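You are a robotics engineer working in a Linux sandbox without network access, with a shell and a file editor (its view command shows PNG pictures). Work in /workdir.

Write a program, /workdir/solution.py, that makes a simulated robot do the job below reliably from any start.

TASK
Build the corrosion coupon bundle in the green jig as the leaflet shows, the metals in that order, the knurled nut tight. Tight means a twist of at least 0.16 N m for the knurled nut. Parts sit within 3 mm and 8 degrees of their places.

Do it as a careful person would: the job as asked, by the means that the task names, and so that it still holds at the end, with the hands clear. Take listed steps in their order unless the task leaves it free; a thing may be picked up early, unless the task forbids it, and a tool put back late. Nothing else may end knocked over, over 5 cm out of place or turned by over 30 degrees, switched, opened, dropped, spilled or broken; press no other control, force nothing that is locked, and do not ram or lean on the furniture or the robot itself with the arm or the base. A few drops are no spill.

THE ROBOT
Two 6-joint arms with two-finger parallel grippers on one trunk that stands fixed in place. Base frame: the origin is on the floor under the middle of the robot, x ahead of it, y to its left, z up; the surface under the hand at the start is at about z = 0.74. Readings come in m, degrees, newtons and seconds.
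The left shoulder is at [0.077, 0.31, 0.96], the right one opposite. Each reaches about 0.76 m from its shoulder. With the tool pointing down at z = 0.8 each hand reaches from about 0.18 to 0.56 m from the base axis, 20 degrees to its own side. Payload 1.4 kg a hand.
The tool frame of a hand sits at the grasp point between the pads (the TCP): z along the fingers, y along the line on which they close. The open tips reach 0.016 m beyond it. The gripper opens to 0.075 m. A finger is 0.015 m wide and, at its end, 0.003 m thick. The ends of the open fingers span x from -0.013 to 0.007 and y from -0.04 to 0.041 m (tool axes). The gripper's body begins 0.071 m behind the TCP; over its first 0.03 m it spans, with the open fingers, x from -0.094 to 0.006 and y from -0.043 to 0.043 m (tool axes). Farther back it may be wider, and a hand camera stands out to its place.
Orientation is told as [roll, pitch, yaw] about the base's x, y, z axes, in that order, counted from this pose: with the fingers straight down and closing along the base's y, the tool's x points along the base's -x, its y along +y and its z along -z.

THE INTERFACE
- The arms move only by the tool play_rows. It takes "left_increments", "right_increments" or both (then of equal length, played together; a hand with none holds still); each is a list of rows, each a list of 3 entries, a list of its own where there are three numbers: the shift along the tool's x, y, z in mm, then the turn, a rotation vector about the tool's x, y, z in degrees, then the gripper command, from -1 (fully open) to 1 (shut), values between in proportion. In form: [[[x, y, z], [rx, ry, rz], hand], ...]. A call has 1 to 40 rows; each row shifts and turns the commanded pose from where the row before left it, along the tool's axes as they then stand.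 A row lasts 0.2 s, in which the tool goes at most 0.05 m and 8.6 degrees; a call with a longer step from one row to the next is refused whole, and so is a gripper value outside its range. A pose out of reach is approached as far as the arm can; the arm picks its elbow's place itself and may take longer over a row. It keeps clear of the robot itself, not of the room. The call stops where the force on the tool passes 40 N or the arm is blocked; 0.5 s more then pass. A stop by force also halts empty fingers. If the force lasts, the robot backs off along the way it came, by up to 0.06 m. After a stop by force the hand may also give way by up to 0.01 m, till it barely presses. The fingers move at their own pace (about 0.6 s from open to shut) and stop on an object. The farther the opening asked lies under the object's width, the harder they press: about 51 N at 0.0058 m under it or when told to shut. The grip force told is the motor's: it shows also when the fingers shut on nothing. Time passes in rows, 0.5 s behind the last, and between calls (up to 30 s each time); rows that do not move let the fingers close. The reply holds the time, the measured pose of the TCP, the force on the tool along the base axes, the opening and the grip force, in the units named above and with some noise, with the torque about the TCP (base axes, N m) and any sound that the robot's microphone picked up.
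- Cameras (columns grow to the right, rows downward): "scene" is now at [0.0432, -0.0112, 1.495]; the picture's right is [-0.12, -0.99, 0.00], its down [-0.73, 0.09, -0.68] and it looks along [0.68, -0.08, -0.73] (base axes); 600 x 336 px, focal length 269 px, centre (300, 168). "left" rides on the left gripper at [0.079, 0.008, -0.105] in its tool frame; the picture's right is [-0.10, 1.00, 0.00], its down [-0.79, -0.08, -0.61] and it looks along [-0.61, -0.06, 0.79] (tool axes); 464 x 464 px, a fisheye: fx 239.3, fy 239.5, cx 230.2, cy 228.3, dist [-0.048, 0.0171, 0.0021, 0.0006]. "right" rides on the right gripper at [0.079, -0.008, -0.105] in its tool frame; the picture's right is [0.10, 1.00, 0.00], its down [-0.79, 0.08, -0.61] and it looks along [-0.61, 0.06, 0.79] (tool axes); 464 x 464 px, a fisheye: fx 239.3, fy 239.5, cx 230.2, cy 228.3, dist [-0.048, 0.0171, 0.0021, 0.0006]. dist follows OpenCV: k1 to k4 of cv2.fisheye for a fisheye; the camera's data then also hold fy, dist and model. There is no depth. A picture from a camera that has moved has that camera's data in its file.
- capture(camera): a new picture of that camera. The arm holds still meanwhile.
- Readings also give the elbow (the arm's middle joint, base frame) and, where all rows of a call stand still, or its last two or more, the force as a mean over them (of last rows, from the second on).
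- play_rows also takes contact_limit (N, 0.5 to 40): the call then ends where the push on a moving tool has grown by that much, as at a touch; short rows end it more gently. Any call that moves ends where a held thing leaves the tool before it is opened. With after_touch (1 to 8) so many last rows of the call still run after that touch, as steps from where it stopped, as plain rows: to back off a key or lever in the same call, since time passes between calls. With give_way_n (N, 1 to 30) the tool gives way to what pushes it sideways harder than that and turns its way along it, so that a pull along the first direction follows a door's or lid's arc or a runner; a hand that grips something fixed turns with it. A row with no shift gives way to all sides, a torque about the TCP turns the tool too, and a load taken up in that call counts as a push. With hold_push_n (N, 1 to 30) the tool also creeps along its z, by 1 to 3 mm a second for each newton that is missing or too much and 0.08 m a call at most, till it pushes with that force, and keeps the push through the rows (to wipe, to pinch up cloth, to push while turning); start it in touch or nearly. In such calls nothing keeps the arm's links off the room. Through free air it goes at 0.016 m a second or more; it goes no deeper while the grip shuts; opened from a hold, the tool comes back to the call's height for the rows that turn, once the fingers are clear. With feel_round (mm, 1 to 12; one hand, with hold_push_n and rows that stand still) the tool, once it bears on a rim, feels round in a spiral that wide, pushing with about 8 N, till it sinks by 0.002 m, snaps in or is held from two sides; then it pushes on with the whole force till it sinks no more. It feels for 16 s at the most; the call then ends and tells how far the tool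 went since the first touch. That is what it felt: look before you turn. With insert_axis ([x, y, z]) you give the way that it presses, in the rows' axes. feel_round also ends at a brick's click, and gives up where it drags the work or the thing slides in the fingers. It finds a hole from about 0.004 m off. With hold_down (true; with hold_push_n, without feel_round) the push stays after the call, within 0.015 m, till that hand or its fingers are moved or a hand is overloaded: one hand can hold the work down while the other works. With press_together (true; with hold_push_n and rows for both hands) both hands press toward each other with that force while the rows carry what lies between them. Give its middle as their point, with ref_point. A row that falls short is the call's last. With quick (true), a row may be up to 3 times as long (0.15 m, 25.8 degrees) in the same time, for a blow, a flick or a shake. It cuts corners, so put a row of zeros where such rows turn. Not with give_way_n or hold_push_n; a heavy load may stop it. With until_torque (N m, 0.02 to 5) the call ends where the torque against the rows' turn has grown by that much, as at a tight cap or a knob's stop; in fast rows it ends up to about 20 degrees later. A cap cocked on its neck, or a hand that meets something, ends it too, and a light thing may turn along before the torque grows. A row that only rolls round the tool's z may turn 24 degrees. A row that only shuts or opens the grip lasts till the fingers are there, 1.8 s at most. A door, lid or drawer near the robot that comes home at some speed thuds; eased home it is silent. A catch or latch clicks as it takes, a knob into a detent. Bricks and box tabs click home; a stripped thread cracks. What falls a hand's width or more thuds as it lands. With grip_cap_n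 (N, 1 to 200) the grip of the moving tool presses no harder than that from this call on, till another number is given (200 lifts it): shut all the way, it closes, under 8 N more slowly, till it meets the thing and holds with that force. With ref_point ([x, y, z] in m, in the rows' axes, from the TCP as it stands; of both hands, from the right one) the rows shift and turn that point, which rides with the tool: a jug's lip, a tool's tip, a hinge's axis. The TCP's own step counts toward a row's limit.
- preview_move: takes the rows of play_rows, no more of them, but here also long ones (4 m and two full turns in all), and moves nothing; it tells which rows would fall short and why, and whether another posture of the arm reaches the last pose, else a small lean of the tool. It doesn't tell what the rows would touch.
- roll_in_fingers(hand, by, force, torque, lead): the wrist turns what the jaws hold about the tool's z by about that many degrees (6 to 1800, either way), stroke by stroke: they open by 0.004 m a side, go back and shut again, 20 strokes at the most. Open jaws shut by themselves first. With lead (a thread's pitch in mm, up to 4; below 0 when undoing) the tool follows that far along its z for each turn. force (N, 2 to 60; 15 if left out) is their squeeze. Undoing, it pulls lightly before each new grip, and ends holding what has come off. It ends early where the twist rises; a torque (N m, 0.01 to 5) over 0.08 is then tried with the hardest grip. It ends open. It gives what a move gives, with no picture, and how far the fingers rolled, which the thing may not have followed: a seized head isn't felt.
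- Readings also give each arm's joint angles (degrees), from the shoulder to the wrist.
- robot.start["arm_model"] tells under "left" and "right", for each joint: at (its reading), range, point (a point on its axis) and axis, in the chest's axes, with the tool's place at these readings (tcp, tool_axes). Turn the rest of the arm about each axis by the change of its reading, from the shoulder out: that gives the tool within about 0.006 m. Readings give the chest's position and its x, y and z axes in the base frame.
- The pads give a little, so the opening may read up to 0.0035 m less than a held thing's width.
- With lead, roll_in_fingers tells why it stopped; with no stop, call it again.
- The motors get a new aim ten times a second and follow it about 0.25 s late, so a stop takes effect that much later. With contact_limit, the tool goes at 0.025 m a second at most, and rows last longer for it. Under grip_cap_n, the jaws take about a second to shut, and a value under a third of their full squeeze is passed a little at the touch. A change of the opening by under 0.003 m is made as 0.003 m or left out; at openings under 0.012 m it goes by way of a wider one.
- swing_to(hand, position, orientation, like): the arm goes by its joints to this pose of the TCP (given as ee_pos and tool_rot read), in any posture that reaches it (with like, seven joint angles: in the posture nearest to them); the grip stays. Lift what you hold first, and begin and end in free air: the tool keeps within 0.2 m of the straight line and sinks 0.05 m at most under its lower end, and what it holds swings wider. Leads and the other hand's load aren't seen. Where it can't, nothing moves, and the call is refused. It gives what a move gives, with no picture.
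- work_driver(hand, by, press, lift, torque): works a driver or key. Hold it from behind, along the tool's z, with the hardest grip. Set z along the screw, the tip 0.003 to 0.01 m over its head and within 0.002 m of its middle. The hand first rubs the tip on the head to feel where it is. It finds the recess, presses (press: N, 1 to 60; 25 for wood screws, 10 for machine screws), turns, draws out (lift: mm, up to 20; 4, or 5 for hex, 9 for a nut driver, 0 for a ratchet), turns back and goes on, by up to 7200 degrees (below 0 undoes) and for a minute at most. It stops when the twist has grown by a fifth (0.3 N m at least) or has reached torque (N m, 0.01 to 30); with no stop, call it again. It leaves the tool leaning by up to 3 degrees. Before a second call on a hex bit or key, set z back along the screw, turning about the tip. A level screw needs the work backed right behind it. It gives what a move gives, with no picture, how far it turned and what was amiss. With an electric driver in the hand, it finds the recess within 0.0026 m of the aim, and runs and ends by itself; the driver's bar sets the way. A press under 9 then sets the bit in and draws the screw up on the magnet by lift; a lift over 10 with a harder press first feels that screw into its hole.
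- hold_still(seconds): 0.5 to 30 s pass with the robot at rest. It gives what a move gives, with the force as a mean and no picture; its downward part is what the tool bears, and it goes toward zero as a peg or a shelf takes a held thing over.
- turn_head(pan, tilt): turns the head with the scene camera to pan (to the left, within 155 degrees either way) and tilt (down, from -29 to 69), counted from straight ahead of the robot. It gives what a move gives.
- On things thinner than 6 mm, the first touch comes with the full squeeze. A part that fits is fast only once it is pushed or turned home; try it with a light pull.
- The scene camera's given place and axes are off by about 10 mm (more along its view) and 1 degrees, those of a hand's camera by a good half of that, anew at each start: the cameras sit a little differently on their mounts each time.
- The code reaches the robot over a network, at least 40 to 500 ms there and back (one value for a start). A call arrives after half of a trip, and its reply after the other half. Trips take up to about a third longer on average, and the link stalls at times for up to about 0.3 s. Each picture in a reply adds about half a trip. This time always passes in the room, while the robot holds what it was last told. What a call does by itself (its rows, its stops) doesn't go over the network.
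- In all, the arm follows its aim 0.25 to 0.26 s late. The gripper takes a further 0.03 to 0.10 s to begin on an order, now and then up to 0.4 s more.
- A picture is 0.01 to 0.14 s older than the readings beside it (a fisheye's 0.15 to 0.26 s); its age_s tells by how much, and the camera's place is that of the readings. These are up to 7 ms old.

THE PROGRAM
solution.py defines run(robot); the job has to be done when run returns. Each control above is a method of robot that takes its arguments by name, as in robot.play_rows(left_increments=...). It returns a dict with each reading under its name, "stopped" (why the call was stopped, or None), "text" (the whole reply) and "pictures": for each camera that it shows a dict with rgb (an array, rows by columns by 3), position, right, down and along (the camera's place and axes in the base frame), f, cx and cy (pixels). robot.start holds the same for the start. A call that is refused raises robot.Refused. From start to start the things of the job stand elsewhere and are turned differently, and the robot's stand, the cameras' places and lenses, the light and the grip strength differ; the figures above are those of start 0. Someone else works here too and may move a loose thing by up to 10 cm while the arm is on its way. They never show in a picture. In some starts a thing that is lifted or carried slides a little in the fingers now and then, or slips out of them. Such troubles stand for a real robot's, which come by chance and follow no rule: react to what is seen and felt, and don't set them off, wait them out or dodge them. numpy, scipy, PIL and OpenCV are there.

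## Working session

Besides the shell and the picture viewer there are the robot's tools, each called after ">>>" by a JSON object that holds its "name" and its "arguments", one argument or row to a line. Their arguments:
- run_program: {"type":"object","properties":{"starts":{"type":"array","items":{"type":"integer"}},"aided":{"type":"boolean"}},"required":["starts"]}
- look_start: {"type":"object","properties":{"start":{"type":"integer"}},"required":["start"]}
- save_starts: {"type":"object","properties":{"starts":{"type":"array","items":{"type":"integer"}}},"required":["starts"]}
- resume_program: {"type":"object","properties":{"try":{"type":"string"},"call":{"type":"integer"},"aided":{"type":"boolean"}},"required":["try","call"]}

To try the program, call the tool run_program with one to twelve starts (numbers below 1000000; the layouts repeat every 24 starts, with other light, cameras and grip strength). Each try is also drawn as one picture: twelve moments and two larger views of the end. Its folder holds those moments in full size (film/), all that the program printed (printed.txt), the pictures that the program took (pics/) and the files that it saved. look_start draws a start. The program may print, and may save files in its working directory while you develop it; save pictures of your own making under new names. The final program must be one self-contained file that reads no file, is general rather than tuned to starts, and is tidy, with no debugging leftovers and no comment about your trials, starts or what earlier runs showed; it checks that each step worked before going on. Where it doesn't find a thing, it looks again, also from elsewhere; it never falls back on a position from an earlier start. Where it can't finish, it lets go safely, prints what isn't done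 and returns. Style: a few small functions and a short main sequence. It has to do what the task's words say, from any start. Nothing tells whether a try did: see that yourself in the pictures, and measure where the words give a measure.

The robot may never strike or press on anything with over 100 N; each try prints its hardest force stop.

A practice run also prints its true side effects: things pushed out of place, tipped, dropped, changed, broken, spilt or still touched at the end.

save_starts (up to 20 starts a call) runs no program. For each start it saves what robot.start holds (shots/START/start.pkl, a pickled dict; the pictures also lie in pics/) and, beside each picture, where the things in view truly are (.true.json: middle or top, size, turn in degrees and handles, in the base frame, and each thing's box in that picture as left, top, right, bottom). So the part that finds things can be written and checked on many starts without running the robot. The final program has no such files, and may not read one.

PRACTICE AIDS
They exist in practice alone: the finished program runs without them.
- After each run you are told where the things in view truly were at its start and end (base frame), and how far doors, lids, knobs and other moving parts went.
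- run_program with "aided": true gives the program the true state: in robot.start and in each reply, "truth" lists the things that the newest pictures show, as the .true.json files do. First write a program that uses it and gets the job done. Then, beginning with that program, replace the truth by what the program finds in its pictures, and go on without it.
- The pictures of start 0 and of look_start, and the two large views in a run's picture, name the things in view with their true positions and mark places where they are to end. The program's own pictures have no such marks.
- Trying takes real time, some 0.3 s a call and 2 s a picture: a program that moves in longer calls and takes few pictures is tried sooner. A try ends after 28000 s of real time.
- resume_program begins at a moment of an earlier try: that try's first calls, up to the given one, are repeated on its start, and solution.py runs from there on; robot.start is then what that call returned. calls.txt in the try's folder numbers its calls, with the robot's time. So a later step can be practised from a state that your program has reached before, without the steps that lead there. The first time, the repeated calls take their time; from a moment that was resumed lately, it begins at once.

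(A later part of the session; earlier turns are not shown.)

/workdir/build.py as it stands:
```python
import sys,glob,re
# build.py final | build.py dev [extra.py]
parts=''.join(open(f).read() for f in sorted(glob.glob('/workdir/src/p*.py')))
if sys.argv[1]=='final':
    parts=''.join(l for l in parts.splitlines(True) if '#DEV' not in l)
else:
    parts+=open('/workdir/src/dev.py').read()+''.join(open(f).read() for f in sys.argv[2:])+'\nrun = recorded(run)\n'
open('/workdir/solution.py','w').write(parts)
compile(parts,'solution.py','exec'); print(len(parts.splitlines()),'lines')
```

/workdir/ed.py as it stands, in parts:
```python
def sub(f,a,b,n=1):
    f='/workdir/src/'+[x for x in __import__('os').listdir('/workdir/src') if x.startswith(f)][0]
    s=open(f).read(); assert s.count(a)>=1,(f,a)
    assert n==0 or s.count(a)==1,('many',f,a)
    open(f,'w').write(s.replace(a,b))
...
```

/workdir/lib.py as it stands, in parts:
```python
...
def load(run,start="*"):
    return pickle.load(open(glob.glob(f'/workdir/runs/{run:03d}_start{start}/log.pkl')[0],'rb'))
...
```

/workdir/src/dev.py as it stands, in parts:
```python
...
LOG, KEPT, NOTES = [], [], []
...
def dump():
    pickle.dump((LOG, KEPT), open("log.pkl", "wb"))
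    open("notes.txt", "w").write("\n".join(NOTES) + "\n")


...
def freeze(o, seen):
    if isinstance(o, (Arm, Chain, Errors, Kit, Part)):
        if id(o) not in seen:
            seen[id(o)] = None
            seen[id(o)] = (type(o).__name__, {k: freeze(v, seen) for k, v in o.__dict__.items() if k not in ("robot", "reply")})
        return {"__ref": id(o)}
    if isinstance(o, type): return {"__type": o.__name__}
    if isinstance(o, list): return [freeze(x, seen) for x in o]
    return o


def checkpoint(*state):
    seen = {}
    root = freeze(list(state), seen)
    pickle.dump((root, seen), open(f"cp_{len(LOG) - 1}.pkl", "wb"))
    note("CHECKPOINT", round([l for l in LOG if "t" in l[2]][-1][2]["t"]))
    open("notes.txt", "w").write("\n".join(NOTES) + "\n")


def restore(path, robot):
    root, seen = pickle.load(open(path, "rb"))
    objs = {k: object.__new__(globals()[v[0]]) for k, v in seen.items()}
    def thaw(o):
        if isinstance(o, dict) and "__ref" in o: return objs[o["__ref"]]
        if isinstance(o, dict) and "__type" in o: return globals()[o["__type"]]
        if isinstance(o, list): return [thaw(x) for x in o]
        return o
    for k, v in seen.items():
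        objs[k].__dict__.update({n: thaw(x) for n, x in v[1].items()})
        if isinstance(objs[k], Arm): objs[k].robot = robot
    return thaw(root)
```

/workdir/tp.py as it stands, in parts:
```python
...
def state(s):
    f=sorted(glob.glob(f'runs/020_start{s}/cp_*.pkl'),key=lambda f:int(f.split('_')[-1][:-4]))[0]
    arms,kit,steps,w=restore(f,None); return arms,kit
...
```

```bash
cd /workdir && cat src/p6_nut.py; cat ed.py; cat show.py; cat lib.py
```

```text
# ---------------------------------------------------------------- the nut

TWIST = 0.26


class Stroke:
    """A clockwise turn of a hand about the rod, after a run-up. It learns how the joints lag along its way."""
    KNOTS = [2, 6, 10, 14, 18]

    def __init__(self, arms, nut):
        self.nut = nut
        for self.lean in np.arange(12, 31, 3) * DEG:
            ways = [(arm, [yaw for yaw in arm.bearing(0 * UP) + np.arange(-65, 66, 5) * DEG if arm.reaches(self.hand(yaw, 0.01))])
                    for arm in arms]
            self.arm, yaws = max(ways, key=lambda way: len(way[1]))
            if len(yaws) > 22:
                break
        if len(yaws) < 10:
            raise Trouble("no arm can turn the nut")
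        self.yaws = np.linspace(yaws[-1], yaws[0], 19)
        self.lags, self.passes, self.idle_twists, self.at = np.zeros((5, 6)), np.zeros(5), [], 2
        note("stroke", self.arm.side, np.degrees([self.lean, yaws[-1], yaws[0]]))  #DEV

    def hand(self, yaw, rise):
        return grasp(self.nut, UP * (THREAD_START - self.lean / (12 * DEG) * MM + rise), yaw, self.lean)

    def joints(self, rise):
        """The joints along the stroke, and the commands for them on the way there and on the way back."""
        joints = [self.arm.home]
        for yaw in self.yaws[::-1]:
            joints.append(self.arm.solve(self.hand(yaw, rise), joints[-1], MARGIN / 2)[0])
        joints = np.array(joints[:0:-1])
        slack = np.clip(np.gradient(joints, axis=0) / (0.3 * DEG), -1, 1) * FRICTION
        lags = np.transpose([np.interp(range(19), self.KNOTS, lag) for lag in self.lags.T])
        return joints, joints + slack - lags, joints - slack

    def go(self, knot, rise, learn=True, **options):
        """Go on to a knot, or back to the first; False if the robot broke the move off."""
        joints, forth, _ = self.joints(rise)
        aims = forth[self.at + 1:self.KNOTS[knot] + 1] if knot else [*self.joints(rise + 3 * MM)[2][self.at:0:-1], *forth[:3]]
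        done = self.arm.play(list(aims), 0.02, **options)
        self.at = np.abs(joints - self.arm.q).sum(1).argmin()
        if done and learn:
            self.passes[knot] += 1
            self.lags[knot] += (self.arm.q - joints[self.KNOTS[knot]]) / min(self.passes[knot], 3)
        self.error = (self.arm.T - self.hand(self.yaws[self.KNOTS[knot]], rise))[:3, 3]
        note("knot", knot, done, self.error / MM, "twist", self.twist(), "push", self.arm.push, "width", round(self.arm.width / MM, 1))  #DEV
        return done

    def twist(self):
        return self.arm.reply[self.arm.side + "_moment"][2]

    def rehearse(self):
        """Run through the stroke in free air, to learn its lags and the twist that the joints' friction feigns."""
        self.arm.opening = self.nut.span + 0.024
        self.arm.move(self.hand(self.yaws[2], 0.03))
        self.arm.look()
        for rise in (0.014, 0.007):
            for knot in range(5):
                self.go(knot, rise)
                self.idle_twists.append(self.twist())
                if knot % 2 == 0:
                    self.arm.look()

    def take_hold(self):
        """Go back and grip the nut; returns the rise at which the hand then bears down on it a little."""
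        for _ in range(4):
            if self.go(0, 0) and np.abs(self.error).max() < 2 * MM:
                break
        self.arm.set_opening(0)
        if not self.arm.grips(self.nut.span):
            raise Trouble("the nut is not on the rod")
        return min(self.error[2], 0) - 1.5 * MM

    def tighten(self, rise):
        """Turn on in small steps till the twist is reached; returns the highest twist."""
        forth, idle, most = self.joints(rise)[1], np.mean(self.idle_twists[:2] + self.idle_twists[5:7]), 0.0
        for k in np.arange(2.4, 7.3, 0.4):
            self.arm.play([np.array([np.interp(k, range(19), aim) for aim in forth.T])], rest=3)
            most, self.at = max(most, self.twist() - idle), int(k)
            note("tighten", round(k, 1), round(self.twist() - idle, 2), round(idle, 2), round(self.arm.width / MM, 1), self.arm.push)  #DEV
            if most > TWIST or not self.arm.grips(self.nut.span):
                break
        return most


def screw_down(arms, kit):
    """Turn the nut down stroke by stroke and tighten it."""
    nut = kit.built[-1]
    stroke = Stroke(arms, nut)
    arm = use(stroke.arm, arms)
    stroke.rehearse()
    seated, tries = False, 0
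    for _ in range(60):
        rise, twist = stroke.take_hold(), 0.0
        if seated:
            twist = stroke.tighten(rise)
            seated = twist > 0.1
            tries += seated
        else:
            seated = not stroke.go(4, rise, False, until_torque=0.1)
        arm.set_opening(nut.span + 0.018)
        if twist > TWIST - 0.02 * (tries - 1) or tries == 4:
            break
    arm.shift(UP * 0.03, 0.01, rest=2)
    view = arm.look()
    P, share = nut.fit([view], upright(UP * NUT_SEAT), (1, 1, 1, 5, 5, 1))
    note("NUT", twist, P[:3, 3] / MM, share, truth_of(arm, P))  #DEV
    P, share = kit.built[-2].fit([view], upright(kit.built[-2].P[2, 3] * UP), (1, 1, 1, 5, 5, 50))  #DEV
    note("TOP", P[:3, 3] / MM, yaw_of(P) / DEG, share)  #DEV
    if twist < 0.2:
        raise Trouble("the nut did not come tight")


# ---------------------------------------------------------------- the job

def prepare(robot, arms, kit):
    """Find the kit, calibrate the hands and take stock; returns the parts in the leaflet's order."""
    for arm in arms:
        arm.go_home()
    find_kit(robot, arms, kit)
    for arm in arms:
        for reach in (0.26, 0.3, 0.22):
            arm.move(arm.over_table(reach, 0.32, 0.13, 20, 0), 0.13)
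            if arm.calibrate():
                break
        else:
            raise Trouble(f"the {arm.side} camera does not show the fingers")
    views = kit.first_views = list(survey(arms, LOOKOUTS))
    coupons = name_coupons(views)
    rod, ends = Rod(ROD_STAND), [Plate(peg, np.pi / 2, "end plate") for peg in END_PLATE_PEGS]
    for plate in [*ends, *coupons.values()]:
        plate.colour = plate.shade([views[k] for k in nearest(views, plate.middle())], plate.P)
    kit.loose += [rod, *ends, *coupons.values()]
    for view in views:
        take_stock(view, kit)
    return [rod, ends[0], Spacer, *(part for metal in ORDER for part in (coupons[metal], Spacer)), ends[1], Nut]


def clear_hands(arms, kit):
    """Put down what is still held and take both arms away."""
    for arm in arms:
        try:
            if arm.held:
                put_down(use(arm, arms), kit)
            arm.set_opening(max(arm.opening, min(arm.width + 0.012, WIDE)))
            arm.go_home()
        except Trouble as trouble:
            print("Hands not clear:", trouble)


def run(robot):
    kit = Kit()
    arms = [Arm(robot, side, kit) for side in ("left", "right")]
    try:
        steps = prepare(robot, arms, kit)
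        for wanted in steps:
            checkpoint(arms, kit, steps, wanted)  #DEV
            fit_part(arms, kit, wanted)
        checkpoint(arms, kit, steps, None)  #DEV
        if not DEV_NUT: raise Trouble("dev stop")  #DEV
        screw_down(arms, kit)
        print("The bundle is built and the nut is tight.")
    except Trouble as trouble:
        note("TROUBLE", trouble)  #DEV
        print(f"Not done: {trouble}. Built in so far: {', '.join(part.name for part in kit.built) or 'nothing'}.")
    clear_hands(arms, kit)
def sub(f,a,b,n=1):
    f='/workdir/src/'+[x for x in __import__('os').listdir('/workdir/src') if x.startswith(f)][0]
    s=open(f).read(); assert s.count(a)>=1,(f,a)
    assert n==0 or s.count(a)==1,('many',f,a)
    open(f,'w').write(s.replace(a,b))
def between(f,a,b,new):
    f='/workdir/src/'+[x for x in __import__('os').listdir('/workdir/src') if x.startswith(f)][0]
    s=open(f).read(); i=s.index(a); j=len(s) if b is None else s.index(b,i+1)
    open(f,'w').write(s[:i]+new+s[j:])
from lib import *
import sys
# show.py run first:last [cols scale box]
log,kept=load(*[int(x) for x in sys.argv[1].split('_')])
sel=sys.argv[2]
if ':' in sel:
    a,b=[int(x) for x in sel.split(':')]; ks=[k for k in kept if a<=k['n']<=b]
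else: ks=[k for k in kept if k['n'] in [int(x) for x in sel.split(',')]]
cols=int(sys.argv[3]) if len(sys.argv)>3 else 4
sc=float(sys.argv[4]) if len(sys.argv)>4 else 1
box=[int(x) for x in sys.argv[5].split(',')] if len(sys.argv)>5 else (0,0,464,340)
raw=os.environ.get('RAW')
sheet([render(kept_view(log,k),[] if raw else k['outlines'],box,sc,str(k['n'])+k['side'][0],mask=bool(os.environ.get('MASK')),gamma=float(os.environ.get('G',1))) for k in ks],cols)
import glob,pickle
exec(compile(''.join(open(f).read() for f in sorted(glob.glob('/workdir/src/p*.py')))+open('/workdir/src/dev.py').read(),'solution.py','exec'))
def load(run,start="*"):
    return pickle.load(open(glob.glob(f'/workdir/runs/{run:03d}_start{start}/log.pkl')[0],'rb'))
def kept_view(log,k):
    v=View(log[k['n']][2]['pictures'][k['side']]); v.bare=v.free.copy(); v.T=k['T']; v.free=np.unpackbits(k['free']).reshape(v.free.shape); return v
def render(v,outlines=(),box=(0,0,464,464),sc=1,text='',mask=False,gamma=1):
    im=(255*(v.rgb[...,::-1]/255)**gamma).astype(np.uint8).copy()
    if mask: im[v.free==0]=im[v.free==0]//2+np.array([60,0,0],np.uint8)
    M=np.array([[sc,0,-box[0]*sc],[0,sc,-box[1]*sc]],float)
    im=cv2.warpAffine(im,M,(int((box[2]-box[0])*sc),int((box[3]-box[1])*sc)),flags=cv2.INTER_CUBIC)
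    for i,o in enumerate(outlines):
        for p in o:
            if np.abs(p).max()<3000: cv2.circle(im,tuple(int(x) for x in (p-box[:2])*sc*16),int(10+2*sc),[(0,0,255),(0,255,255),(255,0,255),(255,255,0)][i%4],-1,cv2.LINE_AA,4)
    cv2.putText(im,text,(4,14),0,0.5,(0,255,255),1)
    return im
def sheet(ims,cols,out='/workdir/v/a.png'):
    ims=list(ims)
    while len(ims)%cols: ims.append(ims[0]*0)
    cv2.imwrite(out,np.vstack([np.hstack(ims[i:i+cols]) for i in range(0,len(ims),cols)]))
```

```bash
cd /workdir && df -h . | tail -1 && du -sh runs && cat mkres.py && python - <<'E'
from ed import *
sub('dev','''if k not in ("robot", "reply")})''','''if k not in ("robot", "reply", "first_views")})''')
sub('dev','''    pickle.dump((root, seen), open(f"cp_{len(LOG) - 1}.pkl", "wb"))
''','''    pickle.dump((root, seen), open(f"cp_{len(LOG) - 1}.pkl", "wb"))
    if not os.path.exists("first_views.pkl"):
        pickle.dump([dict(v.__dict__, rgb=v.rgb.astype(np.uint8)) for v in state[1].first_views], open("first_views.pkl", "wb"))
''')
sub('dev','''        if isinstance(objs[k], Arm): objs[k].robot = robot
''','''        if isinstance(objs[k], Arm): objs[k].robot = robot
        if isinstance(objs[k], Kit):
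            objs[k].first_views = []
            for d in pickle.load(open(os.path.dirname(path) + "/first_views.pkl", "rb")):
                view = object.__new__(View)
                view.__dict__.update(d, rgb=d["rgb"].astype(np.float32))
                objs[k].first_views.append(view)
''')
E
python build.py dev inject.py
```

```text
/dev/vda        252G  5.6G   76G   7% /
4.1G	runs
import sys,base64,glob,subprocess,pickle
# mkres.py extra.py  RUN_START:CALL ... ; embeds checkpoints, chosen by the robot's time
cps={}
for a in sys.argv[2:]:
    run,call=a.split(':'); r,s=run.split('_')
    d=f'runs/{int(r):03d}_start{s}'
    log=pickle.load(open(d+'/log.pkl','rb'))[0]
    t=[l[2]['t'] for l in log[:int(call)+1] if 't' in l[2]][-1]
    cps[t]=base64.b64encode(open(f'{d}/cp_{call}.pkl','rb').read()).decode()
open('/tmp/cps.py','w').write('\nCPS=%r\n'%cps+'''
def resumed(robot):
    import base64
    r = robot.hold_still(seconds=0.5)
    t = min(CPS, key=lambda t: abs(t - r["t"]))
    open("cp_in.pkl", "wb").write(base64.b64decode(CPS[t]))
    state = restore("cp_in.pkl", robot)
    for arm in state[0]: arm.read(r)
    return state
''')
subprocess.run(['python','build.py','dev','/tmp/cps.py',sys.argv[1]])
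1743 lines
```

```bash
cd /workdir && python - <<'E'
from ed import *
sub('dev','''            for d in pickle.load(open(os.path.dirname(path) + "/first_views.pkl", "rb")):''','''            for d in pickle.load(open("first_views.pkl", "rb")) if os.path.exists("first_views.pkl") else []:''')
E
python build.py dev inject.py
```

```text
1743 lines
```

>>> {"name": "run_program", "arguments": {
  "starts": [49,50,51,54,57,61],
  "aided": true
}}

```text
start 49: the program ran to its end; ended at 1268 s after 620 calls; force stops 0; side effects: none; picture: runs/022_start49/film.png
truly, at the start (base frame, m): tie rod middle [0.511, -0.125, 0.79], turned -90.0 degrees; end plate middle [0.511, -0.185, 0.766], turned 0.0 degrees; copper coupon middle [0.511, 0.235, 0.766], turned 0.0 degrees; spacer middle [0.521, -0.468, 0.744], turned 165.0 degrees; lead coupon middle [0.511, 0.119, 0.766], turned 0.0 degrees; spacer middle [0.427, -0.085, 0.744], turned 135.0 degrees; brass coupon middle [0.511, 0.351, 0.766], turned 0.0 degrees; iron coupon middle [0.511, 0.177, 0.766], turned 0.0 degrees; spacer middle [0.41, 0.012, 0.744], turned 55.0 degrees; aluminium coupon middle [0.511, 0.293, 0.766], turned 0.0 degrees; end plate middle [0.511, -0.243, 0.766], turned 0.0 degrees; knurled nut middle [0.398, -0.283, 0.746], turned -117.0 degrees
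truly, at the end (base frame, m): tie rod middle [0.505, 0.0, 0.795], turned 30.0 degrees; end plate middle [0.505, 0.0, 0.762], turned -90.0 degrees; copper coupon middle [0.505, 0.0, 0.773], turned 89.0 degrees; lead coupon middle [0.505, 0.0, 0.784], turned 90.0 degrees; brass coupon middle [0.505, 0.0, 0.795], turned -92.0 degrees; iron coupon middle [0.505, -0.001, 0.806], turned 90.0 degrees; aluminium coupon middle [0.505, 0.0, 0.817], turned 90.0 degrees; spacer middle [0.691, -0.037, 0.746], turned -154.0 degrees; end plate middle [0.505, 0.0, 0.82], turned -91.0 degrees; knurled nut middle [0.246, 0.03, 0.752], turned -98.0 degrees
Not done: dev stop. Built in so far: tie rod, end plate, spacer, copper coupon, spacer, lead coupon, spacer, brass coupon, spacer, iron coupon, spacer, aluminium coupon, end plate.
calls 621 real s 1240 cpu 207

start 50: the program ran to its end; ended at 2646 s after 1135 calls; force stops 1, the hardest at 44 N; side effects: none; picture: runs/022_start50/film.png
truly, at the start (base frame, m): tie rod middle [0.511, -0.125, 0.79], turned -90.0 degrees; end plate middle [0.511, -0.185, 0.766], turned 0.0 degrees; copper coupon middle [0.511, 0.235, 0.766], turned 0.0 degrees; spacer middle [0.565, -0.346, 0.744], turned 141.0 degrees; lead coupon middle [0.511, 0.119, 0.766], turned 0.0 degrees; brass coupon middle [0.511, 0.351, 0.766], turned 0.0 degrees; spacer middle [0.341, 0.343, 0.744], turned 20.0 degrees; iron coupon middle [0.511, 0.177, 0.766], turned 0.0 degrees; spacer middle [0.351, 0.106, 0.744], turned -114.0 degrees; aluminium coupon middle [0.511, 0.293, 0.766], turned 0.0 degrees; spacer middle [0.518, 0.469, 0.744], turned -106.0 degrees; end plate middle [0.511, -0.243, 0.766], turned 0.0 degrees;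 knurled nut middle [0.378, -0.162, 0.746], turned 164.0 degrees
truly, at the end (base frame, m): tie rod middle [0.505, 0.0, 0.795], turned -90.0 degrees; end plate middle [0.503, -0.078, 0.742], turned -3.0 degrees; copper coupon middle [0.505, -0.001, 0.77], turned -90.0 degrees; lead coupon middle [0.505, -0.001, 0.781], turned 90.0 degrees; spacer middle [0.504, 0.0, 0.819], turned 113.0 degrees; brass coupon middle [0.505, 0.0, 0.792], turned -90.0 degrees; iron coupon middle [0.505, 0.0, 0.803], turned 90.0 degrees; aluminium coupon middle [0.505, 0.0, 0.814], turned 90.0 degrees; end plate middle [0.509, -0.211, 0.756], turned -26.0 degrees; knurled nut middle [0.505, 0.0, 0.843], turned -167.0 degrees
Not done: dev stop. Built in so far: tie rod, spacer, copper coupon, spacer, lead coupon, spacer, brass coupon, spacer, iron coupon, spacer, aluminium coupon, spacer, knurled nut.
calls 1136 real s 2344 cpu 563

start 51: the program ran to its end; ended at 1854 s after 835 calls; force stops 0; side effects: none; picture: runs/022_start51/film.png
truly, at the start (base frame, m): tie rod middle [0.511, -0.075, 0.79], turned -90.0 degrees; end plate middle [0.511, -0.135, 0.766], turned 0.0 degrees; copper coupon middle [0.511, 0.285, 0.766], turned 0.0 degrees; spacer middle [0.463, 0.112, 0.744], turned -14.0 degrees; lead coupon middle [0.511, 0.169, 0.766], turned 0.0 degrees; spacer middle [0.365, -0.243, 0.744], turned -146.0 degrees; brass coupon middle [0.511, 0.401, 0.766], turned 0.0 degrees; spacer middle [0.415, 0.022, 0.744], turned 67.0 degrees; iron coupon middle [0.511, 0.227, 0.766], turned 0.0 degrees; spacer middle [0.363, 0.063, 0.744], turned 147.0 degrees; aluminium coupon middle [0.511, 0.343, 0.766], turned 0.0 degrees; spacer middle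 [0.39, 0.235, 0.744], turned 154.0 degrees; end plate middle [0.511, -0.193, 0.766], turned 0.0 degrees; knurled nut middle [0.3, -0.19, 0.746], turned -98.0 degrees
truly, at the end (base frame, m): tie rod middle [0.505, 0.05, 0.795], turned 150.0 degrees; end plate middle [0.505, 0.05, 0.762], turned -90.0 degrees; copper coupon middle [0.505, 0.05, 0.773], turned 90.0 degrees; spacer middle [0.505, 0.05, 0.819], turned -135.0 degrees; lead coupon middle [0.577, 0.082, 0.743], turned 64.0 degrees; brass coupon middle [0.505, 0.05, 0.792], turned -91.0 degrees; iron coupon middle [0.505, 0.05, 0.803], turned -91.0 degrees; spacer middle [0.505, 0.05, 0.778], turned 25.0 degrees; aluminium coupon middle [0.505, 0.05, 0.814], turned -90.0 degrees; end plate middle [0.505, 0.05, 0.825], turned -90.0 degrees; knurled nut middle [0.3, -0.19, 0.746], turned -98.0 degrees
Not done: dev stop. Built in so far: tie rod, end plate, spacer, copper coupon, spacer, spacer, brass coupon, spacer, iron coupon, spacer, aluminium coupon, spacer, end plate.
calls 836 real s 1800 cpu 362

start 54: the program ran to its end; ended at 270 s after 126 calls; force stops 0; side effects: none; picture: runs/022_start54/film.png
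truly, at the start (base frame, m): tie rod middle [0.511, -0.225, 0.79], turned -90.0 degrees; end plate middle [0.511, -0.285, 0.766], turned 0.0 degrees; copper coupon middle [0.511, 0.135, 0.766], turned 0.0 degrees; lead coupon middle [0.511, 0.019, 0.766], turned 0.0 degrees; brass coupon middle [0.511, 0.251, 0.766], turned 0.0 degrees; spacer middle [0.35, 0.166, 0.744], turned -149.0 degrees; iron coupon middle [0.511, 0.077, 0.766], turned 0.0 degrees; aluminium coupon middle [0.511, 0.193, 0.766], turned 0.0 degrees; spacer middle [0.403, -0.082, 0.744], turned 175.0 degrees; end plate middle [0.511, -0.343, 0.766], turned 0.0 degrees; knurled nut middle [0.447, -0.494, 0.746], turned -168.0 degrees
truly, at the end (base frame, m): tie rod middle [0.67, -0.006, 0.745], turned -145.0 degrees; end plate middle [0.511, -0.285, 0.766], turned 0.0 degrees; spacer middle [0.617, -0.096, 0.744], turned -168.0 degrees; copper coupon middle [0.511, 0.135, 0.766], turned 0.0 degrees; spacer middle [0.592, -0.216, 0.744], turned -56.0 degrees; lead coupon middle [0.511, 0.019, 0.766], turned 0.0 degrees; spacer middle [0.695, -0.014, 0.744], turned 105.0 degrees; brass coupon middle [0.511, 0.251, 0.766], turned 0.0 degrees; spacer middle [0.35, 0.166, 0.744], turned -149.0 degrees; iron coupon middle [0.511, 0.077, 0.766], turned 0.0 degrees; spacer middle [0.614, 0.214, 0.744], turned -121.0 degrees; aluminium coupon middle [0.511, 0.193, 0.766], turned 0.0 degrees; spacer middle [0.403, -0.082, 0.744], turned 175.0 degrees; end plate middle [0.511, -0.343, 0.766], turned 0.0 degrees; knurled nut middle [0.447, -0.494, 0.746], turned -168.0 degrees
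Not done: no rod. Built in so far: nothing.
calls 127 real s 238 cpu 81

start 57: the program ran to its end; ended at 2134 s after 1038 calls; force stops 0; side effects: none; picture: runs/022_start57/film.png
truly, at the start (base frame, m): tie rod middle [0.511, -0.225, 0.79], turned -90.0 degrees; end plate middle [0.511, -0.285, 0.766], turned 0.0 degrees; copper coupon middle [0.511, 0.135, 0.766], turned 0.0 degrees; lead coupon middle [0.511, 0.019, 0.766], turned 0.0 degrees; brass coupon middle [0.511, 0.251, 0.766], turned 0.0 degrees; spacer middle [0.429, 0.307, 0.744], turned 153.0 degrees; iron coupon middle [0.511, 0.077, 0.766], turned 0.0 degrees; aluminium coupon middle [0.511, 0.193, 0.766], turned 0.0 degrees; spacer middle [0.497, 0.345, 0.744], turned 108.0 degrees; end plate middle [0.511, -0.343, 0.766], turned 0.0 degrees; knurled nut middle [0.324, -0.216, 0.746], turned 101.0 degrees
truly, at the end (base frame, m): end plate middle [0.505, -0.1, 0.762], turned 89.0 degrees; copper coupon middle [0.505, -0.1, 0.773], turned -90.0 degrees; lead coupon middle [0.505, -0.099, 0.784], turned -90.0 degrees; brass coupon middle [0.505, -0.1, 0.795], turned 90.0 degrees; iron coupon middle [0.505, -0.099, 0.806], turned -89.0 degrees; aluminium coupon middle [0.505, -0.1, 0.817], turned 91.0 degrees; end plate middle [0.505, -0.099, 0.828], turned 90.0 degrees; knurled nut middle [0.505, -0.1, 0.843], turned -128.0 degrees
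Not done: dev stop. Built in so far: tie rod, end plate, spacer, copper coupon, spacer, lead coupon, spacer, brass coupon, spacer, iron coupon, spacer, aluminium coupon, spacer, end plate, knurled nut.
calls 1039 real s 1908 cpu 276

start 61: the program ran to its end; ended at 2355 s after 966 calls; force stops 1, the hardest at 51 N; side effects: none; picture: runs/022_start61/film.png
truly, at the start (base frame, m): tie rod middle [0.511, -0.225, 0.79], turned -90.0 degrees; end plate middle [0.511, -0.285, 0.766], turned 0.0 degrees; copper coupon middle [0.511, 0.135, 0.766], turned 0.0 degrees; lead coupon middle [0.511, 0.019, 0.766], turned 0.0 degrees; spacer middle [0.444, -0.156, 0.744], turned 104.0 degrees; brass coupon middle [0.511, 0.251, 0.766], turned 0.0 degrees; spacer middle [0.316, 0.19, 0.744], turned -173.0 degrees; iron coupon middle [0.511, 0.077, 0.766], turned 0.0 degrees; spacer middle [0.421, 0.267, 0.744], turned 157.0 degrees; aluminium coupon middle [0.511, 0.193, 0.766], turned 0.0 degrees; end plate middle [0.511, -0.343, 0.766], turned 0.0 degrees; knurled nut middle [0.779, -0.332, 0.746], turned -2.0 degrees
truly, at the end (base frame, m): tie rod middle [0.505, -0.1, 0.795], turned -30.0 degrees; end plate middle [0.51, -0.265, 0.756], turned -3.0 degrees; copper coupon middle [0.505, -0.1, 0.762], turned 90.0 degrees; lead coupon middle [0.505, -0.1, 0.773], turned -90.0 degrees; spacer middle [0.45, -0.148, 0.746], turned 95.0 degrees; brass coupon middle [0.505, -0.1, 0.784], turned 89.0 degrees; spacer middle [0.51, -0.021, 0.746], turned 71.0 degrees; iron coupon middle [0.521, 0.103, 0.756], turned -6.0 degrees; aluminium coupon middle [0.505, -0.1, 0.803], turned 90.0 degrees; end plate middle [0.505, -0.1, 0.806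], turned 90.0 degrees; knurled nut middle [0.779, -0.332, 0.746], turned -2.0 degrees
Not done: dev stop. Built in so far: tie rod, copper coupon, spacer, lead coupon, spacer, brass coupon, spacer, spacer, aluminium coupon, end plate.
calls 967 real s 1924 cpu 357
```

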